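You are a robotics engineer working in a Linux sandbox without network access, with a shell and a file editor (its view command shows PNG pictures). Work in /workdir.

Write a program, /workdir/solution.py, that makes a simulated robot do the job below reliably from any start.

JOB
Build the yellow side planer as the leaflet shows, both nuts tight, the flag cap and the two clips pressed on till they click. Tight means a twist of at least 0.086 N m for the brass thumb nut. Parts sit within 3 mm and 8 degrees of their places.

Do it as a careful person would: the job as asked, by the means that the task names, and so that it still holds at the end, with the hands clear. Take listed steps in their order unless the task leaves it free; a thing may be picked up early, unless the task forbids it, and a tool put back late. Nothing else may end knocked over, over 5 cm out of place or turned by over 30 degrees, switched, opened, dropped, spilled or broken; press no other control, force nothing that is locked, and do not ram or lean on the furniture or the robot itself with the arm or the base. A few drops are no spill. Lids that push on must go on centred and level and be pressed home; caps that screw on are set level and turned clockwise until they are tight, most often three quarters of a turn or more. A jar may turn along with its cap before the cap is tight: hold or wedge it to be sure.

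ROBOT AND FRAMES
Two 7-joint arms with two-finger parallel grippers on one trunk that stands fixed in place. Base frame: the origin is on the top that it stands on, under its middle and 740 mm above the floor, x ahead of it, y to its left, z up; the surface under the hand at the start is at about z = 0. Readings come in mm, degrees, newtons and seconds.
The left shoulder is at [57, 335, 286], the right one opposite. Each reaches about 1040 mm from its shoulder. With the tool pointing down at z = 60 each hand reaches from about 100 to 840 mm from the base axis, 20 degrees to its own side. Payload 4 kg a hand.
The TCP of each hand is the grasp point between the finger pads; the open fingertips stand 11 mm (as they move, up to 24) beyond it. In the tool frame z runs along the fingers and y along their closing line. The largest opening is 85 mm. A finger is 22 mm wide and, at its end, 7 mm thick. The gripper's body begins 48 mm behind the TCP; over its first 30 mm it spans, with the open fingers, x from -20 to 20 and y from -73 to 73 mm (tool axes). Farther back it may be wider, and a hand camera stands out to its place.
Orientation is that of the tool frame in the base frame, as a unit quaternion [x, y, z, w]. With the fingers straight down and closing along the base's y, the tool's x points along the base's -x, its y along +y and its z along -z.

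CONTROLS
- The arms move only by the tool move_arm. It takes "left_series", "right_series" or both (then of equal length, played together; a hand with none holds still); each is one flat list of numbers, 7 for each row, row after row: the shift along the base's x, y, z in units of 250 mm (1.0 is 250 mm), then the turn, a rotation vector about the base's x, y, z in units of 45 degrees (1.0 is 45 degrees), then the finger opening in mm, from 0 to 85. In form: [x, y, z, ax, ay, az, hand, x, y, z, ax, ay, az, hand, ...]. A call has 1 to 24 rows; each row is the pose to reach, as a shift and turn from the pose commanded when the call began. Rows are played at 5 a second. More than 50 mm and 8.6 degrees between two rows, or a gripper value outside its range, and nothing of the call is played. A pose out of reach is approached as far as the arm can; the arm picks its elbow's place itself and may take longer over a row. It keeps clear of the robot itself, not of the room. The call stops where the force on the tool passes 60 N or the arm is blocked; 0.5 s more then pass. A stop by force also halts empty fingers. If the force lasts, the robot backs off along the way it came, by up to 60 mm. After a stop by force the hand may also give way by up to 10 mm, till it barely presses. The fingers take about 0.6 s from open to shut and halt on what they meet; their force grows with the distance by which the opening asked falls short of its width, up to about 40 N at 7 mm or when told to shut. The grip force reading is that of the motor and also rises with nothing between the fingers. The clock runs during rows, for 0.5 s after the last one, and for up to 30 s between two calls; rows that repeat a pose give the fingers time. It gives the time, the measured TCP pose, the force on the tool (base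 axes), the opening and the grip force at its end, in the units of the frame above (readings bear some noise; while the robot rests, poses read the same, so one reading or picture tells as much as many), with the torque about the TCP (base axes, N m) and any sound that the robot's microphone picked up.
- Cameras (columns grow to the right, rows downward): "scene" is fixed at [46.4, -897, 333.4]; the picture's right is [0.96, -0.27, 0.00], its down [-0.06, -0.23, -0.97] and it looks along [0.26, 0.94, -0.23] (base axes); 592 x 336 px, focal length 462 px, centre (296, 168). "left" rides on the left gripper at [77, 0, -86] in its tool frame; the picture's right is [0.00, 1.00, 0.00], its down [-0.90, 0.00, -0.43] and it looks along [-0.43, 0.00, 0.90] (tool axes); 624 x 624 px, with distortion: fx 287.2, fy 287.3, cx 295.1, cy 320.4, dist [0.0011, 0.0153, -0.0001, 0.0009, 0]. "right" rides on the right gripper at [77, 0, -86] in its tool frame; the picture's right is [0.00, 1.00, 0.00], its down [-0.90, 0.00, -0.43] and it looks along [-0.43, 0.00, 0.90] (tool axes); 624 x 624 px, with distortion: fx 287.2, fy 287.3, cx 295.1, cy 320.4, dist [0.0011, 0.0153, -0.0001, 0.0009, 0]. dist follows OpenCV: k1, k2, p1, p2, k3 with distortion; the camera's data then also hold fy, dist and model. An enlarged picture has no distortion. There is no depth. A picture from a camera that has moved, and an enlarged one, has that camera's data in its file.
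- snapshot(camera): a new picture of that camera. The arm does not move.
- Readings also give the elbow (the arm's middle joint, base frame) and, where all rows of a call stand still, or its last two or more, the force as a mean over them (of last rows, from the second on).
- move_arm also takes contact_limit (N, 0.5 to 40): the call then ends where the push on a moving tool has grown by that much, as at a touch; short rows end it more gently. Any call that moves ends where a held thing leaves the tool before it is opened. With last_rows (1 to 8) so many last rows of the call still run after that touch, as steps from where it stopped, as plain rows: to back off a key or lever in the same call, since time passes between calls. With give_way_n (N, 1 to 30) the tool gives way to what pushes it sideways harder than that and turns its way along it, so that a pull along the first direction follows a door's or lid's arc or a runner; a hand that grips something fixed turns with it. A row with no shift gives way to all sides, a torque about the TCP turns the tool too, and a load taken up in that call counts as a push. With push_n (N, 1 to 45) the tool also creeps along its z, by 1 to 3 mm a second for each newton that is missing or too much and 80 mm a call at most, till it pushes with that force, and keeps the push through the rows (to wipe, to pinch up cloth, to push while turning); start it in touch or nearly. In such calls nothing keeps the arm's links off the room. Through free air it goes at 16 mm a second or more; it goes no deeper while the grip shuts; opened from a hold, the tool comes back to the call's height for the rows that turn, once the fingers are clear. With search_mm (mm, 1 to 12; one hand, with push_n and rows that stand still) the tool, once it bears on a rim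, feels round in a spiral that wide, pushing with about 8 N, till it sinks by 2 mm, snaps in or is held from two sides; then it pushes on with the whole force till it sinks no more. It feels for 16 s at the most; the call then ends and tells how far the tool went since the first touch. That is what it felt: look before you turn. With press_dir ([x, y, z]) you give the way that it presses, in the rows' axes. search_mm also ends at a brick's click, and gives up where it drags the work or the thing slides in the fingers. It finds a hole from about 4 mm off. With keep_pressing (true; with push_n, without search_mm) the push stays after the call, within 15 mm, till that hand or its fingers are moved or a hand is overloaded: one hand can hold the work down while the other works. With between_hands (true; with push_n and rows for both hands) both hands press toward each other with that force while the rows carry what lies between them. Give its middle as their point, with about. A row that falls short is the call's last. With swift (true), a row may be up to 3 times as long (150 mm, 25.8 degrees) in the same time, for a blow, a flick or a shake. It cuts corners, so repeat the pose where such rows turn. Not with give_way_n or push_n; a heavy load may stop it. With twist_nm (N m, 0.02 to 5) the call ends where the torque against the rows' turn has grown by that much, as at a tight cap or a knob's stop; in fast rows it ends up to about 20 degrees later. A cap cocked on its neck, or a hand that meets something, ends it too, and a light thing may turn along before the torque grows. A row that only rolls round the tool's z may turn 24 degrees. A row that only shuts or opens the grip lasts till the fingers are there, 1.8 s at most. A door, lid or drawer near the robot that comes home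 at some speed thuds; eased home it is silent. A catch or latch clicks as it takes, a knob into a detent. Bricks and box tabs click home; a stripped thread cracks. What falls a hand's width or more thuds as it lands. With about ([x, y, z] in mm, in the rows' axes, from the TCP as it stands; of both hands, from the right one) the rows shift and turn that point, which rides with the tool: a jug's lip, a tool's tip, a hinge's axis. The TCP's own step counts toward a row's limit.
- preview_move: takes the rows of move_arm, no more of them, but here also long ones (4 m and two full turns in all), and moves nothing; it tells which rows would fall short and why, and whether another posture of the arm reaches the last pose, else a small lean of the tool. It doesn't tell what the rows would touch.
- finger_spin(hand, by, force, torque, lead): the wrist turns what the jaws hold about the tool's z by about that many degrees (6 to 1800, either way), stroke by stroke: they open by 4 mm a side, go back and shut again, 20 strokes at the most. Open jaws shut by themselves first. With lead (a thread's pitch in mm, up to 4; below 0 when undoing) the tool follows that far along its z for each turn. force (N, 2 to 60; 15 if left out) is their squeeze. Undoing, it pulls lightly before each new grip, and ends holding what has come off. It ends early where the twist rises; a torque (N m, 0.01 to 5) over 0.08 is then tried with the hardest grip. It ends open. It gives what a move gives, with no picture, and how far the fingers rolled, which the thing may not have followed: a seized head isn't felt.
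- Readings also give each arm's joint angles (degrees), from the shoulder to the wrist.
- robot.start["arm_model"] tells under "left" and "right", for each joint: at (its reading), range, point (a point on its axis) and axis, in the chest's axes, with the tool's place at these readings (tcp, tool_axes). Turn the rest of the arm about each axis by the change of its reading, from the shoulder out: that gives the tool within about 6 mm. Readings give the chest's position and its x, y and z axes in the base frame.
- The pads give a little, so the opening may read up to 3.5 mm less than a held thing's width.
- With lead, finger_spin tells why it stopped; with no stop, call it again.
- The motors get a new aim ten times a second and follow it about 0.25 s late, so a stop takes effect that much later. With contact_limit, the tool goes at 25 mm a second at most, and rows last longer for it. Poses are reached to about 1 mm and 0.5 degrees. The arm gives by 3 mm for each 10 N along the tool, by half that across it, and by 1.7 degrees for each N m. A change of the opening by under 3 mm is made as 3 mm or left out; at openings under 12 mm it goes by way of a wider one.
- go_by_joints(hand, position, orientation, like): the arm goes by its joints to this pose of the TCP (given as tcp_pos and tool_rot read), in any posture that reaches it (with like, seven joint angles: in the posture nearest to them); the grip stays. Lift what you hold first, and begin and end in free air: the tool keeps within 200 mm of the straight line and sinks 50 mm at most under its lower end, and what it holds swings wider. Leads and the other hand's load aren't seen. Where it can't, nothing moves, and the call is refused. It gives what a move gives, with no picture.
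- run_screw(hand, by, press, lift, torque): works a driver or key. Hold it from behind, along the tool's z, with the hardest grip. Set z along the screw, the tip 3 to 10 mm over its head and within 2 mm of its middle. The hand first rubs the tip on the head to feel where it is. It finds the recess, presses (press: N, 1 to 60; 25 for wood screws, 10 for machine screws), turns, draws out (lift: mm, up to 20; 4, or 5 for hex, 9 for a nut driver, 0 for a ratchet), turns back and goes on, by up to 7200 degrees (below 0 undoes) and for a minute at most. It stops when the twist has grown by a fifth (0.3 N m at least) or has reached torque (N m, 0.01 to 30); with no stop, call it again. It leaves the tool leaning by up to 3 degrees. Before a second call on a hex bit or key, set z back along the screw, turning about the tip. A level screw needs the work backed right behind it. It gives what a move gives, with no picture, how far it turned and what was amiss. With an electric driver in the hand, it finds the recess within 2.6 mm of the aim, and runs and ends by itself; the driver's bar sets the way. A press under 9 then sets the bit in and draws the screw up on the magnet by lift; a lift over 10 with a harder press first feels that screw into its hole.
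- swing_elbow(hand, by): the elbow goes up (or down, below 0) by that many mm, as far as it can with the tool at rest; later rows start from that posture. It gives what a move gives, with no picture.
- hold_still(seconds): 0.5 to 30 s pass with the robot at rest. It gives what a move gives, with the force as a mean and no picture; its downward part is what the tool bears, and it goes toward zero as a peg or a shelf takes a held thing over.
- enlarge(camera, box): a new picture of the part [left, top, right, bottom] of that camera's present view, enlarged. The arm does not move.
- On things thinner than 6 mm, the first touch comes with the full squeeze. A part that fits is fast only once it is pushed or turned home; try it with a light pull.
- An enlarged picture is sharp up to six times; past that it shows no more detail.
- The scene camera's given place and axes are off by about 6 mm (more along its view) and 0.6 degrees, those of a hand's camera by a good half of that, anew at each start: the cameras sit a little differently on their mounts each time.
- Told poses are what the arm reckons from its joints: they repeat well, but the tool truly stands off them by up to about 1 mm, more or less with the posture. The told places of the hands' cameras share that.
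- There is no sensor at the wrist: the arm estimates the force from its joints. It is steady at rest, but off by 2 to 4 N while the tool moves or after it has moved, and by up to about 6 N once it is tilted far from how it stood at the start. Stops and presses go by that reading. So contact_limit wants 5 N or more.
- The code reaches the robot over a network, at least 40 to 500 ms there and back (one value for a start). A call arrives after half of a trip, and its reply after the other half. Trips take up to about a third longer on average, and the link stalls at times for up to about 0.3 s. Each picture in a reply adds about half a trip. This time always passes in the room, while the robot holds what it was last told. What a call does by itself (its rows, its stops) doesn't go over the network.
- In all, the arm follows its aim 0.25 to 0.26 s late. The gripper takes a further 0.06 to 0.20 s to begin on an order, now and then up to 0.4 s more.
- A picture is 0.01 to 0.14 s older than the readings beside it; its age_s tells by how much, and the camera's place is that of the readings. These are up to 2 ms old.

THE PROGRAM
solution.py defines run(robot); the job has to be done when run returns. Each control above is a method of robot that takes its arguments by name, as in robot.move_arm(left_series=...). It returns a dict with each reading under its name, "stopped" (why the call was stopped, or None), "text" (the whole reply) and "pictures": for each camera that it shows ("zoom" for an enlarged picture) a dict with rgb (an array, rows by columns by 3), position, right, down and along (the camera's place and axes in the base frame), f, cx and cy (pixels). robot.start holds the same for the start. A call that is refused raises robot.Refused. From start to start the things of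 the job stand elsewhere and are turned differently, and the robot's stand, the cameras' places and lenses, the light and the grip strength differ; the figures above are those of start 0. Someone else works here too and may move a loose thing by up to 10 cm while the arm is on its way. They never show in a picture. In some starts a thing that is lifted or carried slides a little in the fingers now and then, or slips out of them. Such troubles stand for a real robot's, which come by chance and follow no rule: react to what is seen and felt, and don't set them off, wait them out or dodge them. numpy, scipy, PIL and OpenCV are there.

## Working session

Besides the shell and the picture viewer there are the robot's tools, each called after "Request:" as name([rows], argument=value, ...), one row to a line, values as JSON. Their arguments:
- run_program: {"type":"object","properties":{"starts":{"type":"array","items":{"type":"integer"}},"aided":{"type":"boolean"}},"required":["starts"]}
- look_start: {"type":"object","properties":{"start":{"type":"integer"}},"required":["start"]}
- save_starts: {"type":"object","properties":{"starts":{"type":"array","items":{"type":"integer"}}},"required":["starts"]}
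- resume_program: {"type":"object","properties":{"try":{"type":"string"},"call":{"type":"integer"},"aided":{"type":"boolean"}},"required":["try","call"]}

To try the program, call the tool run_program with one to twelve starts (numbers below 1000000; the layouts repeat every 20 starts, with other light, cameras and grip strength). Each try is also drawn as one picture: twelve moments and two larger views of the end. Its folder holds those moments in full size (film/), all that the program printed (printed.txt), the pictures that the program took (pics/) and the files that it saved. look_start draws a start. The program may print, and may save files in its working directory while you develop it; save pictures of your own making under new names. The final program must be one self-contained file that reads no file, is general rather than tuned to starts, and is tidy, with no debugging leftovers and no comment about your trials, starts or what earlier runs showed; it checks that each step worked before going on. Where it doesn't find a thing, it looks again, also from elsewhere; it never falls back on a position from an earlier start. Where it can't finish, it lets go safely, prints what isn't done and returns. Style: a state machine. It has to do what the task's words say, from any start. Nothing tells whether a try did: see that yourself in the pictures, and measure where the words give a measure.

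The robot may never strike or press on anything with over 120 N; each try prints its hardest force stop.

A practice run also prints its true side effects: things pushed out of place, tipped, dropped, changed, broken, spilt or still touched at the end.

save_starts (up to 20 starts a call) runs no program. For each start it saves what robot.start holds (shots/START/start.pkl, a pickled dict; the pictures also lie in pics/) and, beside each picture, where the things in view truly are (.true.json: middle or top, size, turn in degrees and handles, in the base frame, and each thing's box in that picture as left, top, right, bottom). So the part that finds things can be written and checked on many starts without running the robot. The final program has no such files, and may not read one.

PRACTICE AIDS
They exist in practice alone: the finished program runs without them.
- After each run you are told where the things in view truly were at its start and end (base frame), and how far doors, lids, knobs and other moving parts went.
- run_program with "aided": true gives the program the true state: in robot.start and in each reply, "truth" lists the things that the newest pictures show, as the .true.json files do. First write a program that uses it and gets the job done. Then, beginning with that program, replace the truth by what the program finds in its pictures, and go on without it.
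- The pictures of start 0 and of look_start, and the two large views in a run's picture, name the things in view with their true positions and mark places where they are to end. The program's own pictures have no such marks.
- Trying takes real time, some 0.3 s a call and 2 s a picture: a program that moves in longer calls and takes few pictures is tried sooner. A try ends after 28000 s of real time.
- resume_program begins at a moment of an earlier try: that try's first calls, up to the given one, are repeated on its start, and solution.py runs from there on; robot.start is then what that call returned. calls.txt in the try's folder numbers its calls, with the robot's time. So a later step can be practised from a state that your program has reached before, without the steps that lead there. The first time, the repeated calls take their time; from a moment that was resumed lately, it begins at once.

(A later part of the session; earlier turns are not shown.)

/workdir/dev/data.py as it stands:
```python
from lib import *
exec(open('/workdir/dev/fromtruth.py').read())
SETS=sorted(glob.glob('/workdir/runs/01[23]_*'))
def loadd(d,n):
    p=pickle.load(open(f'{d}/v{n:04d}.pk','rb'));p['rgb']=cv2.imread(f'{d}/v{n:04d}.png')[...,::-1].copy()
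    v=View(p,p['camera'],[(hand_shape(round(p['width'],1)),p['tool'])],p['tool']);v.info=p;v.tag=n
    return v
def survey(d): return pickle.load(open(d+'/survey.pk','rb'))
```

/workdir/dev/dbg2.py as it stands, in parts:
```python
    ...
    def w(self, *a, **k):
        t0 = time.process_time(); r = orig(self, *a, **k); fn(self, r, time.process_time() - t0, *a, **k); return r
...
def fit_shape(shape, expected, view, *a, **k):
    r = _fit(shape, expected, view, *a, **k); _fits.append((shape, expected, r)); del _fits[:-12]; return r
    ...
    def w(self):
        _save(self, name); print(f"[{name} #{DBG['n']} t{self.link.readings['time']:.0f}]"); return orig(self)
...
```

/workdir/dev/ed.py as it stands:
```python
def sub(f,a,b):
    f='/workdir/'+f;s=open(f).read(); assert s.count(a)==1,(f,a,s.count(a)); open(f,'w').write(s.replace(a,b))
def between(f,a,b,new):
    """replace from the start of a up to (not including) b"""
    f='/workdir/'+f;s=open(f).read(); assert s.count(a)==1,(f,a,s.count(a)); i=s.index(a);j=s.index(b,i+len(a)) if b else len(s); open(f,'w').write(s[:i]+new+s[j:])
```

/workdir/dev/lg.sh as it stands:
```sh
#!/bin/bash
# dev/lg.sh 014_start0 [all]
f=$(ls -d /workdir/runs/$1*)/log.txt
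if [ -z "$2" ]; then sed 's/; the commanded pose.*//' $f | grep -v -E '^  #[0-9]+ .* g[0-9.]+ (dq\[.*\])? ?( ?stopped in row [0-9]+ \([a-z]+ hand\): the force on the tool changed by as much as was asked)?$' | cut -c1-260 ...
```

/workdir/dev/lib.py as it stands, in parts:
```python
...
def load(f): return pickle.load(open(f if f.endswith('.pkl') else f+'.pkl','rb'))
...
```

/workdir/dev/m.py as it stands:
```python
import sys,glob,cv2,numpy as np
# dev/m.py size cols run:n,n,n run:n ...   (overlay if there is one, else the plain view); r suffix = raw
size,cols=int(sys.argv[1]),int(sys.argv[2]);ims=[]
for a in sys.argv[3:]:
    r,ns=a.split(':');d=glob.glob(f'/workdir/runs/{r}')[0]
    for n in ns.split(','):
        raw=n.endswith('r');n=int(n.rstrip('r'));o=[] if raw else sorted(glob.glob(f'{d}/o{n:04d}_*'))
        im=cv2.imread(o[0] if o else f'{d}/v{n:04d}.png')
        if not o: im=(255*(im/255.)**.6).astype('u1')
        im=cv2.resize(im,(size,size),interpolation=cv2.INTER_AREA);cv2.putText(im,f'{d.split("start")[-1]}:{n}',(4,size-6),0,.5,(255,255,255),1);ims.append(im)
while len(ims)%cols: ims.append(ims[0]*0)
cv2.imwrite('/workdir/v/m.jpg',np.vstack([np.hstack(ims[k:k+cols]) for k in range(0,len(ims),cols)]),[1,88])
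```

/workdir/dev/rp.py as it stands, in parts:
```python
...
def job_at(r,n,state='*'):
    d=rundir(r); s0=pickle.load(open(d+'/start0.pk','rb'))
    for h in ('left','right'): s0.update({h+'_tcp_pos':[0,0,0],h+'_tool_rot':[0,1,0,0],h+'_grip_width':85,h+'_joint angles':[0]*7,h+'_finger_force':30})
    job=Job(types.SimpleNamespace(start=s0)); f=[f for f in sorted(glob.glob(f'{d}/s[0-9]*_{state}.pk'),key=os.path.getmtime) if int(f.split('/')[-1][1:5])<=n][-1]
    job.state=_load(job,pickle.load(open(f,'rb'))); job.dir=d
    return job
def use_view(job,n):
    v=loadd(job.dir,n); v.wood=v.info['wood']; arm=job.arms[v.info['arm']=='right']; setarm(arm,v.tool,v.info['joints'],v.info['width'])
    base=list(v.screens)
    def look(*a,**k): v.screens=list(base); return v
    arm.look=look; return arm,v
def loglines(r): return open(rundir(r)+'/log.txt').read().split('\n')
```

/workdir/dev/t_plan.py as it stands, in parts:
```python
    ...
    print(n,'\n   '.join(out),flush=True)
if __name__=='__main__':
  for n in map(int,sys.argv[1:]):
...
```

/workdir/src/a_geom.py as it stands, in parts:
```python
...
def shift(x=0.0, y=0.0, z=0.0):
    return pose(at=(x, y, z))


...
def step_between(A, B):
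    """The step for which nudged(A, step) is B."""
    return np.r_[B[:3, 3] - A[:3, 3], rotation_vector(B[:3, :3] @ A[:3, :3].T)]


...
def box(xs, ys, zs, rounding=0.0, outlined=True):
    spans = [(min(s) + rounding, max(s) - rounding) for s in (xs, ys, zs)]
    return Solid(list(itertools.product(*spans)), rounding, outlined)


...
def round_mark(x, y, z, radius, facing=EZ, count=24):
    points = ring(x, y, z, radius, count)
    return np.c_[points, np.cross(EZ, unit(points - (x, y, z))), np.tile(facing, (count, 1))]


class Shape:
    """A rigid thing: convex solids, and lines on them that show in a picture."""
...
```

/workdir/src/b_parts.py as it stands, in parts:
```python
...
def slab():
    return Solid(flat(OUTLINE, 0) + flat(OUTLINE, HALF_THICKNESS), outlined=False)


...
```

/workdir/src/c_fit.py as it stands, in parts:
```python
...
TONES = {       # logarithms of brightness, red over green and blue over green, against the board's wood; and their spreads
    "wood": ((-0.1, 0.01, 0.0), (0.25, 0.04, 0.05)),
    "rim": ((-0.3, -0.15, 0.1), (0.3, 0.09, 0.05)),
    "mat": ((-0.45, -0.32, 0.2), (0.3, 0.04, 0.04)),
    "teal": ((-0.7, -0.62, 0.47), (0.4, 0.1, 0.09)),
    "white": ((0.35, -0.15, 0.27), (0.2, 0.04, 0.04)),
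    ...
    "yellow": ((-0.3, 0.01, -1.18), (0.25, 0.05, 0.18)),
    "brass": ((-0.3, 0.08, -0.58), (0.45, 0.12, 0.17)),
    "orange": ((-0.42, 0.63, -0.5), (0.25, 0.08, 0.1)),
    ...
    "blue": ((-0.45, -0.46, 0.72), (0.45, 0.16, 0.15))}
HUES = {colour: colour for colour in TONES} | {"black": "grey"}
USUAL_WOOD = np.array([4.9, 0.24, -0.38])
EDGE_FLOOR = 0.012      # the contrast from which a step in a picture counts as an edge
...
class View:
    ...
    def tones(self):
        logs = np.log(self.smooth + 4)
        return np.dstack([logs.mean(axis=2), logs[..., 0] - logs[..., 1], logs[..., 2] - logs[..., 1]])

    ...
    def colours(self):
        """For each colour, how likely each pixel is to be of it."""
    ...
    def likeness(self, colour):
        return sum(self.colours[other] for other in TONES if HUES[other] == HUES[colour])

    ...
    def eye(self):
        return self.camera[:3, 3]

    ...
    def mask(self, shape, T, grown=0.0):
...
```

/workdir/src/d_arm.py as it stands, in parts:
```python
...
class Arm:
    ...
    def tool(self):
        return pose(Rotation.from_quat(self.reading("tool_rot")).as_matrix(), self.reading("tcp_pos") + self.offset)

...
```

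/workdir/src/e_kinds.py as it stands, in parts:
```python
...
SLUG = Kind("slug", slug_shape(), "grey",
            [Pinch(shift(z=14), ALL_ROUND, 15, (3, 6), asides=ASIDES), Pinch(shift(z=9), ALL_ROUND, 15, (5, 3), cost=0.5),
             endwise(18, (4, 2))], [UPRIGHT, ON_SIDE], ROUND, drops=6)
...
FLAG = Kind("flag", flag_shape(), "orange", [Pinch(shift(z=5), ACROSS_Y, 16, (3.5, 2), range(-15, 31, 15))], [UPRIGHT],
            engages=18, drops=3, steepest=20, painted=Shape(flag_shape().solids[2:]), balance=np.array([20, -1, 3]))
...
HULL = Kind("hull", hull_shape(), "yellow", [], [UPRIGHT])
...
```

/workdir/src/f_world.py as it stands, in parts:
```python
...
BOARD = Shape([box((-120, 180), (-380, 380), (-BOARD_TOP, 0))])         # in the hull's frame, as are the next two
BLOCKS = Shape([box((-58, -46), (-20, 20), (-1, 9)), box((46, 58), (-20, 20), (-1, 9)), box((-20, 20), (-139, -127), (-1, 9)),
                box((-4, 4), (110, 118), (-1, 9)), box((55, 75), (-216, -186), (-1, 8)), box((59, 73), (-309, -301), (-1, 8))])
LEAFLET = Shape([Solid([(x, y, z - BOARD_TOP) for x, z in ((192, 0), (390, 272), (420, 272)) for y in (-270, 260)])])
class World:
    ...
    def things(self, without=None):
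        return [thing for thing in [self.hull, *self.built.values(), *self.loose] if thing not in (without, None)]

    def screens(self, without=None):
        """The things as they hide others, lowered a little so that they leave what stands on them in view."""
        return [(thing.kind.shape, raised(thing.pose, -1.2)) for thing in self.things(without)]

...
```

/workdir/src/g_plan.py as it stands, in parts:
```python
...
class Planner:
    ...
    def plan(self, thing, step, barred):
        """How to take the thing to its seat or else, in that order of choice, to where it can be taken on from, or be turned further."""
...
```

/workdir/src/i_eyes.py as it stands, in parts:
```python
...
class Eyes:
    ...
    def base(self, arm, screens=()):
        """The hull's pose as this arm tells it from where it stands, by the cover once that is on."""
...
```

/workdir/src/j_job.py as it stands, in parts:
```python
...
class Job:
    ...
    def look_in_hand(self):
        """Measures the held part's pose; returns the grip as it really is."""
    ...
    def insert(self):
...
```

```bash
cd /workdir && cat > dev/t_tone.py <<'EOF'
from rp import *
import sys
rng=np.random.default_rng(0); D=[]
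HP={'52':(280,-40),'53':(330,-40)}
for d in sorted(glob.glob('/workdir/runs/019_*')+glob.glob('/workdir/runs/021_*')):
    r=d.split('/')[-1]; L=loglines(r)
    try: job=job_at(r,60,'SURVEY'); hull=job.world.hull.pose
    except Exception: job=None; hull=shift(*HP[r[-2:]],18)
    for n in (3,7):
        if not os.path.exists(f'{d}/v{n:04d}.pk'): continue
        v=loadd(d,n)
        if v.f>300: continue
        m=cv2.erode(v.mask(Shape([slab()]),hull).astype('u1'),np.ones((9,9)))>0
        b=(cv2.erode(v.mask(BOARD,hull).astype('u1'),np.ones((9,9)))>0)
        wood=np.median(v.tones[b],0); t=v.tones[m]
        print(r[-2:],n,'wood',(wood-USUAL_WOOD).round(2),'hull-usual',(np.median(t,0)-USUAL_WOOD).round(2),'hull-wood',np.percentile(t-wood,[10,50,90],axis=0).T.round(2).tolist(),'y%',(v.likeness('yellow')[m]>.5).mean().round(2))
EOF
python3 dev/t_tone.py | sed 's/000*[0-9]*//g;s/9999*[0-9]*/9/g' | cut -c1-200
```

```text
t0 3 wood [ 0.07  0.04 -0.03] hull-usual [-0.06  0.04 -0.93] hull-wood [[-0.49, -0.13, -0.02], [-0.02, 0.0, 0.05], [-1.14, -0.91, -0.79]] y% 0.88
21 3 wood [ 0.06  0.02 -0.04] hull-usual [-0.06  0.03 -0.82] hull-wood [[-0.43, -0.11, -0.0], [-0.01, 0.01, 0.04], [-0.93, -0.78, -0.65]] y% 0.52
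21 7 wood [-0.06 -0.01  0.  ] hull-usual [-0.24 -0.   -1.03] hull-wood [[-0.61, -0.18, -0.06], [-0.0, 0.01, 0.05], [-1.26, -1.03, -0.79]] y% 0.89
24 3 wood [ 0.15 -0.01  0.01] hull-usual [ 0.05 -0.02 -0.79] hull-wood [[-0.47, -0.1, 0.01], [-0.04, -0.0, 0.04], [-0.99, -0.81, -0.69]] y% 0.44
24 7 wood [ 0.18  0.09 -0.06] hull-usual [-0.02  0.06 -1.01] hull-wood [[-0.59, -0.2, -0.1], [-0.11, -0.02, 0.04], [-1.12, -0.95, -0.73]] y% 0.79
25 3 wood [ 0.02 -0.04  0.  ] hull-usual [-0.13 -0.03 -0.85] hull-wood [[-0.46, -0.15, 0.02], [-0.03, 0.01, 0.04], [-1.06, -0.85, -0.73]] y% 0.68
42 3 wood [ 0.03 -0.03  0.01] hull-usual [-0.1  -0.02 -0.87] hull-wood [[-0.51, -0.13, -0.05], [-0.01, 0.0, 0.04], [-1.09, -0.88, -0.74]] y% 0.71
43 3 wood [-0.11  0.   -0.07] hull-usual [-0.25  0.01 -0.91] hull-wood [[-0.46, -0.13, -0.01], [-0.01, 0.01, 0.04], [-1.05, -0.84, -0.7]] y% 0.85
46 3 wood [ 0.07 -0.01 -0.03] hull-usual [ 0.   -0.04 -0.83] hull-wood [[-0.47, -0.06, 0.06], [-0.07, -0.03, 0.04], [-1.12, -0.8, -0.62]] y% 0.53
46 7 wood [ 0.19 -0.04 -0.  ] hull-usual [ 0.05 -0.04 -0.92] hull-wood [[-0.45, -0.15, -0.02], [-0.03, 0.0, 0.03], [-1.06, -0.91, -0.69]] y% 0.69
47 3 wood [-0.19 -0.02 -0.02] hull-usual [-0.35 -0.01 -0.88] hull-wood [[-0.55, -0.16, -0.04], [-0.0, 0.01, 0.04], [-1.03, -0.87, -0.76]] y% 0.84
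48 3 wood [-0.03 -0.03  0.04] hull-usual [-0.14 -0.02 -0.85] hull-wood [[-0.5, -0.11, -0.01], [-0.01, 0.01, 0.04], [-1.08, -0.89, -0.76]] y% 0.66
49 3 wood [ 0.15 -0.06  0.06] hull-usual [-0.   -0.06 -0.72] hull-wood [[-0.49, -0.15, -0.02], [-0.02, 0.01, 0.03], [-0.93, -0.78, -0.69]] y% 0.21
49 7 wood [ 0.24 -0.07  0.04] hull-usual [ 0.07 -0.06 -0.94] hull-wood [[-0.56, -0.17, -0.06], [-0.05, 0.0, 0.04], [-1.18, -0.98, -0.77]] y% 0.67
50 3 wood [ 0.04 -0.04  0.  ] hull-usual [-0.11 -0.03 -0.86] hull-wood [[-0.54, -0.15, -0.03], [-0.01, 0.01, 0.04], [-1.02, -0.86, -0.76]] y% 0.73
52 3 wood [ 0.03 -0.06  0.06] hull-usual [-0.11 -0.05 -0.74] hull-wood [[-0.42, -0.14, -0.0], [-0.0, 0.01, 0.03], [-0.96, -0.8, -0.64]] y% 0.3
52 7 wood [0.03 0.   0.02] hull-usual [-0.11  0.01 -0.89] hull-wood [[-0.5, -0.15, -0.02], [-0.01, 0.01, 0.04], [-1.14, -0.91, -0.65]] y% 0.64
53 3 wood [ 0.04 -0.07  0.03] hull-usual [-0.05 -0.09 -0.74] hull-wood [[-0.46, -0.1, 0.04], [-0.07, -0.02, 0.04], [-1.02, -0.77, -0.6]] y% 0.31
53 7 wood [ 0.18 -0.03  0.  ] hull-usual [ 0.01 -0.03 -0.88] hull-wood [[-0.53, -0.17, -0.02], [-0.03, 0.01, 0.05], [-1.15, -0.89, -0.67]] y% 0.61
54 3 wood [-0.03  0.02 -0.04] hull-usual [-0.15  0.03 -0.94] hull-wood [[-0.5, -0.11, -0.02], [-0.01, 0.01, 0.04], [-1.1, -0.89, -0.77]] y% 0.9
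55 3 wood [ 0.06 -0.01 -0.05] hull-usual [-0.08 -0.01 -0.85] hull-wood [[-0.49, -0.13, 0.03], [-0.03, 0.01, 0.04], [-0.98, -0.8, -0.69]] y% 0.65
```

```bash
cd /workdir && cat > dev/mk_tones.py <<'EOF'
# dataset of pixel tones for each kind, from survey and confirm views
from rp import *
import sys
rng=np.random.default_rng(0); D=[]
def er(m,k): return cv2.erode(m.astype('u1'),np.ones((k,k)))>0
for d in sorted(glob.glob('/workdir/runs/019_*')+glob.glob('/workdir/runs/021_*')):
    r=d.split('/')[-1]; L=loglines(r)
    ch=[int(m[1]) for l in L if (m:=re.match(r'\[CHOOSE #(\d+)',l))]
    if not ch: continue
    views=[(n,ch[0],'CHOOSE') for n in range(1,ch[0]+1) if os.path.exists(f'{d}/v{n:04d}.pk')]
    views+=[(int(m[1]),int(m[1]),'GRASP') for l in L if (m:=re.match(r'\[GRASP #(\d+)',l))]
    for n,at,st in views:
        job=job_at(r,at,st); w=job.world; v=loadd(d,n); arm=job.arms[v.info['arm']=='right']
        v.camera=v.tool@arm.mount; v.wood=arm.wood
        if st=='CHOOSE' and np.allclose(v.info['camera'],v.tool@arm.NOMINAL_MOUNT,atol=1e-3): v.camera=shift(*arm.offset)@v.camera; v.screens=[(s,shift(*arm.offset)@T) for s,T in v.screens]
        tn=v.tones-arm.wood; hand=v.mask(*v.screens[0],3); th=w.things(); M=[v.mask(t.kind.shape,t.pose,0) for t in th]
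        G=[v.mask(t.kind.shape,t.pose,2) if m.any() else m for t,m in zip(th,M)]
        for k,t in enumerate(th):
            if not M[k].any() or t in w.built.values(): continue
            m=er(v.mask(t.kind.painted if t.kind is FLAG else t.kind.shape,t.pose),3 if v.f<300 else 7)&~hand
            for j,o in enumerate(th):
                if j!=k and (o.kind.shape.size<t.kind.shape.size or o.kind is FLAG or t.kind is HULL): m&=~G[j]
            if m.sum()>12: D.append((r,n,st,v.f<300,t.kind.name,t.kind.colour,tn[m][rng.integers(m.sum(),size=200)]))
        free=~hand&~np.any(G,axis=0)&~v.mask(BLOCKS,w.board,3)&~v.mask(LEAFLET,w.board,5)
        m=er(v.mask(Shape([box((-120,180),(-380,380),(-.1,0))]),w.board),9)&free
        if m.sum()>500: D.append((r,n,st,v.f<300,'wood','wood',tn[m][rng.integers(m.sum(),size=200)]))
        m=er(v.mask(Shape([box((-220,-125),(-380,380),(-18.1,-18))]),w.board),9)&free&~v.mask(BOARD,w.board,2)&~v.mask(job.eyes.trunk,np.eye(4),6)
        if m.sum()>500: D.append((r,n,st,v.f<300,'mat','mat',tn[m][rng.integers(m.sum(),size=200)]))
pickle.dump(D,open('/workdir/dev/tones.pk','wb')); print(len(D))
EOF
time python3 dev/mk_tones.py; cat > dev/t_tones.py <<'EOF'
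from lib import *
D=pickle.load(open('/workdir/dev/tones.pk','rb'))
def like(t,TONES,colour):
    odds={c:(1+np.square((t-m)/s).sum(1)/8)**-5.5/np.prod(s) for c,(m,s) in TONES.items()}; tot=sum(odds.values())
    return sum(odds[c] for c in TONES if HUES[c]==HUES[colour])/tot
def report(TONES):
    for name in dict.fromkeys(x[4] for x in D):
        for lab,sel in (('wide',lambda x:x[3]),('zoom',lambda x:not x[3] and x[2]=='CHOOSE'),('close',lambda x:x[2]=='GRASP')):
            X=[x for x in D if x[4]==name and sel(x)]
            if not X: continue
            f=np.array([like(x[6],TONES,x[5]).mean() for x in X]); t=np.vstack([x[6] for x in X])
            print(f'{name[:10]:10} {lab:5} n{len(X):3} fill',np.percentile(f,[2,10,50]).round(2),'tone',np.median(t,0).round(2),((np.percentile(t,84,0)-np.percentile(t,16,0))/2).round(2))
if __name__=='__main__': report(TONES)
EOF
python3 dev/t_tones.py
```

```text
1950
hull       wide  n 50 fill [0.12 0.3  0.66] tone [-0.13  0.   -0.86] [0.18 0.02 0.2 ]
hull       zoom  n 84 fill [0.   0.3  0.74] tone [-0.18  0.   -0.89] [0.23 0.02 0.17]
hull       close n  8 fill [0.16 0.21 0.68] tone [-0.66  0.07 -0.98] [0.35 0.04 0.33]
long foam  wide  n 43 fill [0.45 0.74 0.97] tone [ 0.41 -0.16  0.28] [0.1  0.01 0.01]
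long foam  zoom  n 53 fill [0.39 0.9  0.97] tone [ 0.37 -0.16  0.29] [0.09 0.01 0.01]
long foam  close n 12 fill [0.47 0.76 0.88] tone [ 0.19 -0.16  0.28] [0.15 0.01 0.02]
red clip   wide  n 47 fill [0.88 0.96 0.98] tone [-0.59  0.77  0.22] [0.38 0.22 0.1 ]
red clip   zoom  n 32 fill [0.84 0.89 0.95] tone [-0.62  0.82  0.24] [0.37 0.27 0.09]
red clip   close n  7 fill [0.81 0.82 0.87] tone [-0.88  0.82  0.2 ] [0.36 0.38 0.07]
short foam wide  n 32 fill [0.04 0.81 0.95] tone [ 0.41 -0.16  0.28] [0.2  0.01 0.01]
short foam zoom  n 41 fill [0.12 0.82 0.93] tone [ 0.37 -0.16  0.28] [0.19 0.01 0.02]
short foam close n 20 fill [0.01 0.04 0.8 ] tone [ 0.2  -0.16  0.28] [0.42 0.03 0.04]
flag       wide  n 33 fill [0.7  0.87 0.98] tone [-0.35  0.62 -0.52] [0.12 0.06 0.2 ]
flag       zoom  n 30 fill [0.39 0.69 0.96] tone [-0.47  0.64 -0.54] [0.15 0.06 0.17]
flag       close n  5 fill [0.83 0.85 0.92] tone [-0.32  0.55 -0.21] [0.15 0.05 0.13]
thumb nut  wide  n 91 fill [0.71 0.82 0.97] tone [-0.4   0.08 -0.47] [0.26 0.07 0.15]
thumb nut  zoom  n 73 fill [0.63 0.87 0.95] tone [-0.46  0.08 -0.58] [0.28 0.08 0.16]
thumb nut  close n 11 fill [0.88 0.91 0.95] tone [-0.74  0.07 -0.58] [0.28 0.08 0.14]
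cover      wide  n 48 fill [0.74 0.86 0.93] tone [-0.24  0.01 -1.19] [0.15 0.02 0.19]
cover      zoom  n 71 fill [0.68 0.88 0.98] tone [-0.29  0.01 -1.2 ] [0.26 0.03 0.13]
cover      close n 16 fill [0.25 0.4  0.76] tone [-0.5   0.02 -0.97] [0.34 0.03 0.2 ]
tail brack wide  n 39 fill [0.72 0.76 0.86] tone [-1.01 -0.12  0.27] [0.22 0.07 0.08]
tail brack zoom  n 29 fill [0.75 0.8  0.94] tone [-1.06 -0.13  0.31] [0.26 0.07 0.1 ]
tail brack close n  6 fill [0.9  0.91 0.93] tone [-1.09 -0.15  0.33] [0.32 0.04 0.03]
slug       wide  n139 fill [0.17 0.47 0.76] tone [-0.38 -0.18  0.3 ] [0.31 0.07 0.08]
slug       zoom  n136 fill [0.69 0.74 0.84] tone [-0.39 -0.18  0.33] [0.2  0.03 0.05]
slug       close n 46 fill [0.07 0.52 0.7 ] tone [-0.74 -0.19  0.31] [0.34 0.1  0.14]
tow arm    wide  n 49 fill [0.56 0.6  0.77] tone [-1.03 -0.06  0.2 ] [0.25 0.06 0.11]
tow arm    zoom  n 51 fill [0.7  0.77 0.91] tone [-1.09 -0.11  0.29] [0.28 0.07 0.1 ]
tow arm    close n  6 fill [0.9  0.91 0.93] tone [-1.2  -0.13  0.3 ] [0.31 0.06 0.08]
flag cap   wide  n 46 fill [0.43 0.51 0.75] tone [-0.88 -0.15  0.26] [0.31 0.1  0.11]
flag cap   zoom  n 22 fill [0.87 0.88 0.96] tone [-0.94 -0.15  0.31] [0.28 0.04 0.05]
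flag cap   close n  6 fill [0.4  0.54 0.86] tone [-1.29 -0.15  0.29] [0.27 0.1  0.16]
wood       wide  n 52 fill [0.7  0.93 0.96] tone [ 0.06 -0.    0.01] [0.13 0.02 0.03]
wood       zoom  n193 fill [0.79 0.91 0.96] tone [ 0.01 -0.    0.01] [0.14 0.02 0.03]
wood       close n101 fill [0.   0.77 0.94] tone [-0.19  0.    0.02] [0.23 0.02 0.03]
mat        wide  n 52 fill [0.93 0.96 0.98] tone [-0.26 -0.33  0.21] [0.12 0.02 0.01]
mat        zoom  n 74 fill [0.94 0.96 0.98] tone [-0.33 -0.33  0.21] [0.13 0.02 0.01]
mat        close n 41 fill [0.65 0.93 0.98] tone [-0.59 -0.34  0.22] [0.22 0.03 0.02]
blue clip  wide  n 24 fill [0.79 0.92 0.96] tone [-0.47 -0.48  0.77] [0.31 0.12 0.09]
blue clip  zoom  n 18 fill [0.74 0.82 0.89] tone [-0.5 -0.5  0.8] [0.34 0.16 0.1 ]
blue clip  close n 13 fill [0.82 0.83 0.87] tone [-0.82 -0.6   0.85] [0.4  0.21 0.12]
real	0m22.723s
user	0m21.735s
sys	0m0.781s
```

```bash
cd /workdir && python3 - <<'EOF'
import sys; sys.path.insert(0,'dev')
from ed import *
sub('src/c_fit.py','''    "brass": ((''','''    "glossy yellow": ((-0.1, 0.0, -0.83), (0.18, 0.035, 0.14)),
    "brass": ((''')
sub('src/c_fit.py','''HUES = {colour: colour for colour in TONES} | {"black": "grey"}
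''','''HUES = {colour: (colour,) for colour in TONES} | {      # the tones that count for a colour
    "grey": ("grey", "black"), "black": ("grey", "black"), "yellow": ("yellow", "glossy yellow", "brass")}
''')
sub('src/c_fit.py','''sum(self.colours[other] for other in TONES if HUES[other] == HUES[colour])''','''sum(self.colours[tone] for tone in HUES[colour])''')
sub('dev/t_tones.py','''for c in TONES if HUES[c]==HUES[colour]''','''for c in HUES[colour]''')
EOF
python3 dev/t_tones.py | grep -E "hull|cover|nut|wood|flag  " | cut -c1-48; python3 dev/t_tone.py | awk '{print $1,$2,$NF}' | tr '\n' ';'; cat dev/t_rec.py | head -50
```

```text
hull       wide  n 50 fill [0.98 0.99 0.99] tone
hull       zoom  n 84 fill [0.58 0.98 1.  ] tone
hull       close n  8 fill [0.69 0.87 0.99] tone
flag       wide  n 33 fill [0.7  0.87 0.98] tone
flag       zoom  n 30 fill [0.39 0.69 0.96] tone
flag       close n  5 fill [0.83 0.85 0.92] tone
thumb nut  wide  n 91 fill [0.61 0.77 0.88] tone
thumb nut  zoom  n 73 fill [0.59 0.74 0.85] tone
thumb nut  close n 11 fill [0.83 0.83 0.91] tone
cover      wide  n 48 fill [0.99 1.   1.  ] tone
cover      zoom  n 71 fill [0.95 0.98 1.  ] tone
cover      close n 16 fill [0.98 0.98 1.  ] tone
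wood       wide  n 52 fill [0.7  0.93 0.96] tone
wood       zoom  n193 fill [0.79 0.91 0.96] tone
wood       close n101 fill [0.   0.77 0.94] tone
t0 3 1.0;21 3 1.0;21 7 0.99;24 3 1.0;24 7 1.0;25 3 1.0;42 3 1.0;43 3 1.0;46 3 1.0;46 7 1.0;47 3 1.0;48 3 1.0;49 3 1.0;49 7 0.99;50 3 1.0;52 3 1.0;52 7 0.99;53 3 1.0;53 7 0.99;54 3 1.0;55 3 1.0;from data import *
import time
KINDS=[SLUG,LONG_FOAM,SHORT_FOAM,COVER,TOW_ARM,TAIL_BRACKET,NUT,FLAG,CAP,RED_CLIP,BLUE_CLIP]
def woodof(v,H): return np.median(v.tones[v.mask(BOARD,H)&~covered(v,v.screens,3)],0)
def err(a,b):
    k=a.kind;A=a.skin;B=b.skin
    return max(cdist(A[::3],B).min(1).mean(),cdist(B[::3],A).min(1).mean())
ims=[]
for d in SETS if len(sys.argv)<2 else [x for x in SETS if x[-2:] in sys.argv[1].split(',')]:
    s=survey(d);H=s['hull'];th={k:thing_of(t) for k,t in enumerate(s['truth']) if 'yaw' in t};th={k:t for k,t in th.items() if t and t.kind is not HULL}
    W={a:woodof(loadd(d,s['idx']['full',a]),H) for a in('left','right')}
    w=World(H);rel=Relief(w)
    for k,t in th.items():
        if len(sys.argv)>2 and sys.argv[2] not in t.kind.name: continue
        v=loadd(d,s['idx']['zoom',k]);v.wood=W[v.info['arm']]
        if t.kind is COVER: v.screens.append((HULL.shape,H))
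        t0=time.time();near=v.at_height(v.project(apply(t.pose,t.kind.painted.middle))[0]+(8,-8),25)
        pa=Patch(v,look_alikes(t.kind),near,8);pa.recognise(rel);r=pa.all
        b=r[0];o=[x for x in r if x.thing.kind is not b.thing.kind or err(x.thing,b.thing)>1.5 or abs(x.thing.pose[2,2]-b.thing.pose[2,2])>1.5 and t.kind in(CAP,NUT)]
        e=b.thing.middle-t.middle;bad=b.thing.kind is not t.kind or np.abs(e).max()>2.5 or b.support<.65 or not b.sure or err(b.thing,t)>2.2
        print(d[-2:],f'{t.kind.name[:8]:8s}',f'{b.thing.kind.name[:8]:8s}',e.round(1),f'e{err(b.thing,t):.1f} w{b.worth:.2f} s{b.support:.2f} f{b.fill:.2f} v{b.seen:.2f} next {b.worth-o[0].worth if o else 9:.2f} {time.time()-t0:.1f}s','<<<<' if bad else '')
        if bad or len(sys.argv)>2:
            ims.append(cv2.resize(np.hstack([draw(v,[(b.thing.kind.shape,b.thing.pose)],1),cv2.cvtColor((v.likeness(t.kind.colour).clip(0,1)*255).astype('u1'),8)]),None,fx=.5,fy=.5))
if ims: tile(ims[:18],3,'v/a.png')
```

```bash
cd /workdir && dev/lg.sh 021_start43 all | sed -n '/== slug\[125.3/,/#84 /p' | grep -v -E "^  #(6[0-9]|7[0-2])" | cut -c1-200; python3 dev/m.py 400 4 021_start43:73,76,78,81 021_start50:218,220,223,227r
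```

```text
== slug[125.3 146.8   9. ] up[ 0. -0.  1.] r c0.1 lean 0/0 w15/27 g0.0   3s
[APPROACH #60 t143]
   confirm#65 slug[125.5 146.9   9. ] up[ 0. -0.  1.] s0.65 f0.69 v1.00 w1.43 d[ 0.2  0.1 -0.   0.  -0.   0.3]
[GRASP #65 t161]
   feel#67 free d[-0.  -0.   0.3 -0.1  0.3 -0. ] F[-0.4 -0.4  0.7]
[CARRY #69 t168]
   inhand#70 d[-0.1 -0.  -0.2 -0.   1.1 -0. ] s0.94 n121 w14.8 0.1s
[INSERT #71 t171]
   base#72 d[-0.1  0.6  0.1 -0.   0.  -0.1] s0.98/0.98 n388
   inhand#73 d[ 0.   0.   0.   0.   0.4 -0. ] s0.95 n120 w14.8 0.1s
  #74 t173 move_a3 r  p[249.7 -80.6  72.5] F[-0.4  1.3  1.1] M[-0.09, -0.43, 0.1] w14.8 g34.8  
  #75 t174 move_a6 r {'contact_limit': 8.0} p[249.9 -80.1  68.2] F[-1.6 -0.2  1.1] M[-0.03, -0.54, -0.04] w14.8 g34.9  stopped in row 5 (right hand): the force on the tool changed by as much as was as
   feel#75 hit d[ 0.3  0.3 11.9  0.1 -0.1 -0. ] F[-1.6 -0.2  1.1]
   inhand#76 d[-0.5 -0.1 -0.   0.2 -1.2 -0. ] s0.93 n122 w14.8 0.1s
  #77 t176 move_a4 r {'contact_limit': 18.0} p[251.3 -84.   61.5] F[ 0.1 -0.1  1.4] M[0.1, -0.2, -0.03] w14.8 g34.3  stopped in row 4 (right hand): the force on the tool changed by as much as was aske
   feel#77 hit d[ 1.7 -3.6  5.2  0.1 -0.4 -0.3] F[ 0.1 -0.1  1.4]
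   inhand#78 d[-0.   0.2 -0.   0.1  0.  -0. ] s0.87 n68 w14.8 0.1s
   lower#78 ok h2.8 e0
[RELEASE #78 t176]
  #79 t177 move_a1 r  p[251.2 -84.   61.4] F[-0.1 -0.2  0.6] M[0.12, -0.21, -0.03] w23.8 g0.1  
  #80 t178 move_a3 r  p[251.5 -84.  106.9] F[ 0.1  1.2 -1.8] M[-0.26, -0.13, -0.2] w23.8 g0.1  
   seat#81 slug d[ 0.4  0.1 -0.7 -0.3  0.7 -0. ] s0.78 n83
[CHOOSE #81 t178]
== slug[204.3 253.8  27. ] up[ 0. -0.  1.] r c0.7 lean 0/0 w15/27 g0.0   3s
[APPROACH #81 t178]
  #82 t182 move_a3 r  p[251.5 -84.  217. ] F[ 0.5  0.1 -2.5] M[-0.08, -0.25, -0.09] w23.8 g0.1  
  #83 t189 go_by_ r  p[204.8 253.9 216. ] F[ 0.9 -0.9 -1. ] M[0.06, -0.22, -0.01] w23.8 g0.1 dq[-0.7  0.3 -1.5 -0.7  1.1  0.6 -0.8] 
  #84 t191 move_a5 r  p[204.2 253.9 109.3] F[-0.7  1.4 -0.7] M[-0.35, -0.37, -0.01] w26.9 g0.0  
```

View /workdir/v/m.jpg

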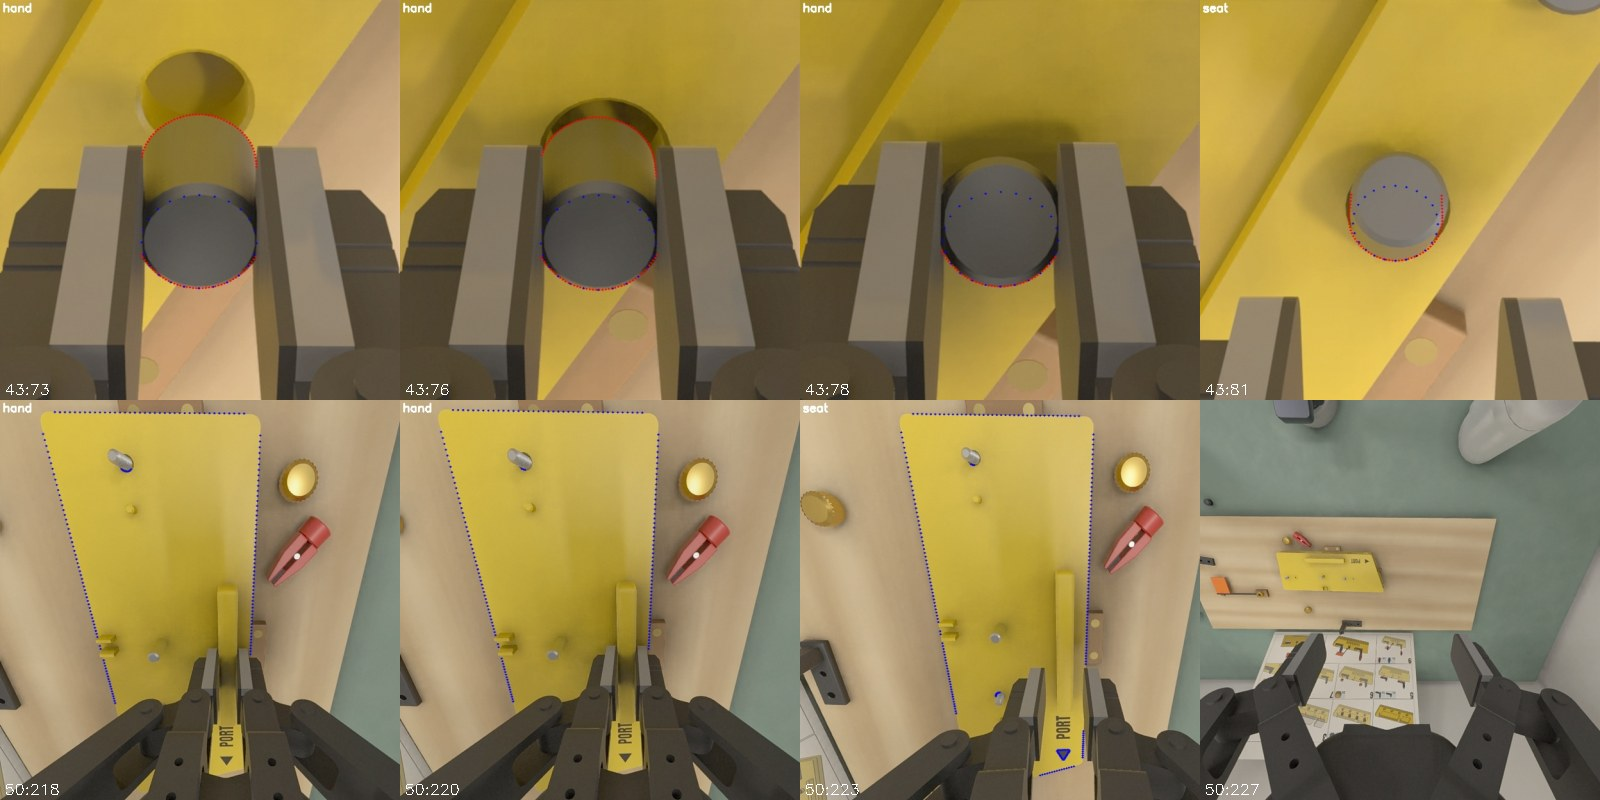

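```bash
cd /workdir && dev/lg.sh 021_start50 all | sed -n '1,/== cover/p' | grep -E "^==|feel.*hit|seat#|lower" | cut -c1-120; cat > dev/t_hole.py <<'EOF'
from rp import *
import sys
for d in sorted(glob.glob('/workdir/runs/019_*')+glob.glob('/workdir/runs/021_*')):
    r=d.split('/')[-1]; L=loglines(r)
    for i,l in enumerate(L):
        m=re.match(r'\[INSERT #(\d+)',l)
        if not m: continue
        n=int(m[1]); job=job_at(r,n,'INSERT')
        if job.plan.thing.kind is not SLUG: continue
        arm,v=use_view(job,n+1); hull=job.eyes.base(arm,[(SLUG.shape,arm.tool@job.held)])
        arm,v=use_view(job,n+2); job.look_in_hand(); view=arm.look(); view.screens+=[(SLUG.shape,arm.tool@job.held)]
        seat=hull@job.plan.goal.step.seat; out=[]
        for R in np.arange(7.6,9.3,.2):
            sh=Shape([],[round_mark(0,0,9,R,count=72)]); f=fit_shape(sh,seat,view,(1,1,.001,.001,.001,.001),.8); out.append((f.support,R,f))
        s,R,f=max(out,key=lambda o:o[0]); e=step_between(seat,f.pose)[:3]
        feel=next(x for x in L[i:] if x.startswith('   feel'))
        T=arm.tool
        print(r[-2:],n,arm.name[0],f'R{R:.1f} s{s:.2f} n{f.count} hole-model',e[:2].round(2),'tool axes',(e@T[:3,:3])[:2].round(2),'slug',job.held[:3,3].round(1),feel.split('#')[1][3:30])
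EOF
python3 dev/t_hole.py
```

```text
== slug[194.2 242.3   9. ] up[ 0. -0.  1.] r c0.6 lean 0/0 w15/27 g0.0   6s
   lower#51 ok h0.0 e0
   seat#54 slug d[-0.1 -0.2  0.7  0.3 -0.7  0. ] s0.94 n88
== slug[237.5 338.2  27. ] up[-0. -0.  1.] l c0.9 lean 20/20 w15/27 g0.0   4s
   lower#70 ok h-0.8 e0
   seat#73 slug d[ 0.1  0.5 -1.6 -0.9 -0.7 -0. ] s0.84 n86
== slug[202.7 348.7   9. ] up[0. 0. 1.] r c3.1 lean 0/0 w15/27 g0.6   4s
   feel#88 hit d[ 0.1  0.   2.9 -0.1 -0.1 -0.1] F[ 0.9 -0.6  1. ]
   lower#89 ok h0.4 e0
   seat#92 slug d[-0.1  0.1  0.5 -0.1 -0.4 -0. ] s0.95 n86
== slug[202.4 285.9   9. ] up[0. 0. 1.] r c2.3 lean 0/0 w15/23 g1.0 VIA [ 465.2 -305.1   18. ] up[0. 0. 1.]  8s
== slug[ 465.1 -305.    27. ] up[0. 0. 1.] r c0.1 lean 0/0 w15/27 g0.0   0s
   lower#123 ok h-0.4 e0
   seat#126 slug d[ 0.1  0.1  0.2  0.2  0.3 -0.1] s0.93 n87
== long foam [321.9 232.8  26.9] up[-0. -0.  1.] l c1.0 lean 0/0 w49/61 g0.0   1s
   lower#142 ok h1.2 e2
   seat#145 long foam  d[ 0.1 -0.3  0.5 -0.   0.1  0.1] s1.00 n238
== short foam[307.3 330.6  27. ] up[-0. -0.  1.] l c1.1 lean 10/10 w49/61 g0.4   1s
== short foam[304.8 330.7  27. ] up[0. 0. 1.] l c1.1 lean 10/10 w49/61 g0.0   1s
   lower#181 MISS h4.0 e3
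   lower#187 ok h2.3 e2
   seat#190 short foam d[-0.2  0.6  0.7  0.1 -0.1 -0.2] s0.99 n215
   seat#195 slug d[ 0.   0.3 -1.2 -0.4  0.1 -0. ] s0.90 n67
   seat#196 slug d[ 0.3  0.4 -0.3 -0.6  0.8 -0. ] s0.86 n65
   seat#197 slug d[-0.2  0.4 -0.7 -0.8 -0.2 -0. ] s0.81 n66
   seat#198 slug d[ 0.  -0.2 -0.5  0.   0.3  0. ] s0.88 n67
   seat#199 long foam  d[-0.1  0.2 -0.1 -0.1 -0.1  0.1] s0.99 n174
   seat#200 short foam d[-0.2  0.3  0.2 -0.2 -0.2 -0.3] s0.99 n124
== cover[450.  286.5  33.4] up[0. 0. 1.] l c0.9 lean 0/0 w10/22 g0.0   0s
t0 63 r R7.8 s0.97 n54 hole-model [ 0.31 -0.24] tool axes [0.31 0.24] slug [-0.1  0.  35. ] free d[ 0.1  0.3  2.7 -0.  
t0 82 l R7.8 s0.96 n60 hole-model [ 0.36 -0.47] tool axes [0.54 0.24] slug [ 2.3  0.1 34.2] free d[ 0.3  0.3 -0.  -0.1 
t0 101 r R7.8 s0.96 n53 hole-model [ 0.19 -0.37] tool axes [0.28 0.3 ] slug [-0.1  0.  35. ]  free d[ 0.6  0.4  2.5  0. 
t0 119 r R7.8 s0.95 n51 hole-model [ 0.33 -0.1 ] tool axes [0.33 0.09] slug [ 4.9  0.  34.9]  free d[-0.1 -0.2  2.6  0.1
21 67 l R7.8 s0.96 n51 hole-model [-0.37 -0.29] tool axes [0.46 0.06] slug [-0.1  0.1 35.4] free d[-0.2  0.1  2.5  0.2 
21 85 l R7.8 s0.95 n52 hole-model [ 0.45 -0.33] tool axes [0.52 0.2 ] slug [ 0.7  0.1 34.8] hit d[ 0.2 -0.1  2.7  0.2 -
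21 103 l R8.2 s0.94 n50 hole-model [ 0.19 -0.5 ] tool axes [ 0.22 -0.49] slug [ 0.6  0.1 35.5]  hit d[ 0.1 -0.3  2.5 -0.1 
21 121 l R7.8 s0.96 n61 hole-model [ 0.22 -0.74] tool axes [0.55 0.54] slug [ 2.6  0.1 35.6]  free d[ 0.1 -0.2  2.2  0.1
24 77 r R7.8 s0.97 n49 hole-model [ 0.04 -0.37] tool axes [0.37 0.05] slug [ 0.8 -0.1 35.3] free d[0.6 0.1 2.4 0.1 0.1 
24 96 l R7.8 s0.98 n60 hole-model [ 0.32 -0.61] tool axes [0.58 0.37] slug [ 3.1 -0.2 35.1]  free d[ 0.2 -0.2  2.1  0. 
24 115 r R7.8 s0.98 n51 hole-model [ 0.18 -0.33] tool axes [0.32 0.2 ] slug [ 1.1 -0.2 34.8]  free d[-0.1  0.5  3.   0. 
24 135 r R7.8 s0.99 n50 hole-model [0.19 0.01] tool axes [0.05 0.18] slug [ 0.7  0.1 34.9]  free d[ 0.4  0.   2.8 -0.1
25 61 l R7.8 s0.96 n51 hole-model [0.25 0.17] tool axes [ 0.28 -0.1 ] slug [ 0.8  0.1 35.4] hit d[-0.5 -0.5 12.2 -0.1 -
25 93 r R7.8 s0.96 n59 hole-model [0.05 0.37] tool axes [0.35 0.15] slug [ 0.4  0.1 34.9] hit d[ 0.2  0.3  2.7  0.  -
25 112 l R7.8 s0.97 n49 hole-model [ 0.29 -0.15] tool axes [0.24 0.21] slug [ 0.9  0.1 34.8]  free d[ 0.5 -0.   2.8  0.1
25 130 l R8.6 s0.95 n55 hole-model [-0.21 -0.29] tool axes [-0.12  0.34] slug [ 4.6  0.  36.1]  free d[-0.4 -0.1  2.2  0.1
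25 149 r R7.8 s0.98 n62 hole-model [ 0.34 -0.44] tool axes [0.51 0.2 ] slug [ 2.7  0.1 35.4]  free d[ 0.1  0.1  1.9 -0. 
43 52 l R7.8 s0.97 n50 hole-model [ 0.08 -0.4 ] tool axes [0.27 0.3 ] slug [ 0.5  0.  35.2] free d[-0.   0.   2.1 -0.3 
43 71 r R7.8 s0.95 n50 hole-model [ 0.26 -0.2 ] tool axes [ 0.3  -0.13] slug [-0.1 -0.  35.3] hit d[ 0.3  0.3 11.9  0.1 -
43 91 r R7.8 s0.97 n52 hole-model [0.25 0.2 ] tool axes [0.2  0.25] slug [ 0.8  0.1 34.6] hit d[ 0.1  0.2  2.7 -0.   
43 109 r R8.6 s0.94 n55 hole-model [-0.24  0.02] tool axes [-0.08  0.23] slug [ 2.3  0.1 34.9]  free d[ 0.2 -0.1  2.4  0. 
47 46 l R7.8 s0.97 n52 hole-model [-0.18 -0.16] tool axes [ 0.23 -0.05] slug [-0.3  0.1 34.9] free d[ 0.1 -0.2  2.1  0.1 
47 65 r R7.8 s0.97 n52 hole-model [-0.04 -0.37] tool axes [0.24 0.29] slug [ 0.4  0.2 34.9] free d[ 0.2  0.5  1.8  0.  
47 84 l R7.8 s0.95 n58 hole-model [ 0.2  -0.59] tool axes [0.46 0.4 ] slug [ 2.5  0.1 35.5] free d[-0.1 -0.2  2.2  0.  
47 103 r R7.8 s0.97 n49 hole-model [0.12 0.12] tool axes [0.12 0.12] slug [ 1.4  0.1 34.9]  free d[ 0.   0.4  2.6  0.1
48 51 r R7.8 s0.97 n49 hole-model [-0.01 -0.46] tool axes [0.32 0.33] slug [-0.   0.1 34.6] hit d[ 0.2 -0.   2.7  0.1 -
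48 70 l R7.8 s0.98 n64 hole-model [ 0.36 -0.35] tool axes [0.35 0.35] slug [ 2.6 -0.  35.3] hit d[ 0.3 -0.2  2.4 -0.1  
48 89 r R7.8 s0.98 n52 hole-model [0.22 0.04] tool axes [0.04 0.22] slug [ 0.5  0.1 35. ] free d[-0.3 -0.   2.2 -0.  
48 107 r R7.8 s0.96 n59 hole-model [-0.07 -0.37] tool axes [0.34 0.16] slug [ 2.5  0.1 35.1]  free d[ 0.2 -0.1  2.3  0.4
50 46 r R7.8 s0.97 n51 hole-model [ 0.32 -0.31] tool axes [0.33 0.31] slug [ 0.1  0.1 35.1] free d[ 0.3 -0.3  2.6 -0.1 
50 65 l R7.8 s0.98 n72 hole-model [ 0.65 -0.18] tool axes [0.61 0.18] slug [ 4.1  0.1 36.3] free d[ 0.3 -0.1  1.7  0.  
50 84 r R7.8 s0.98 n51 hole-model [ 0.64 -0.25] tool axes [0.64 0.24] slug [ 5.7 -0.  34.7] hit d[ 0.1  0.   2.9 -0.1 -
50 118 r R7.8 s0.95 n50 hole-model [0.13 0.08] tool axes [-0.    0.15] slug [ 0.7  0.  35.2]  free d[ 0.3 -0.1  2.1  0.3
54 44 r R7.8 s0.97 n50 hole-model [ 0.23 -0.3 ] tool axes [0.35 0.15] slug [ 0.5  0.  34.5] hit d[-0.  -0.   3.1  0.   
54 62 r R7.8 s0.99 n72 hole-model [0.44 0.1 ] tool axes [0.42 0.02] slug [ 3.9  0.1 36.6] free d[ 0.2 -0.1  1.9 -0.3 
54 80 r R7.8 s0.97 n56 hole-model [-0.24  0.17] tool axes [-0.29 -0.03] slug [ 7.8  0.1 34.9] hit d[ 0.1 -0.4  2.6 -0.1  
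```

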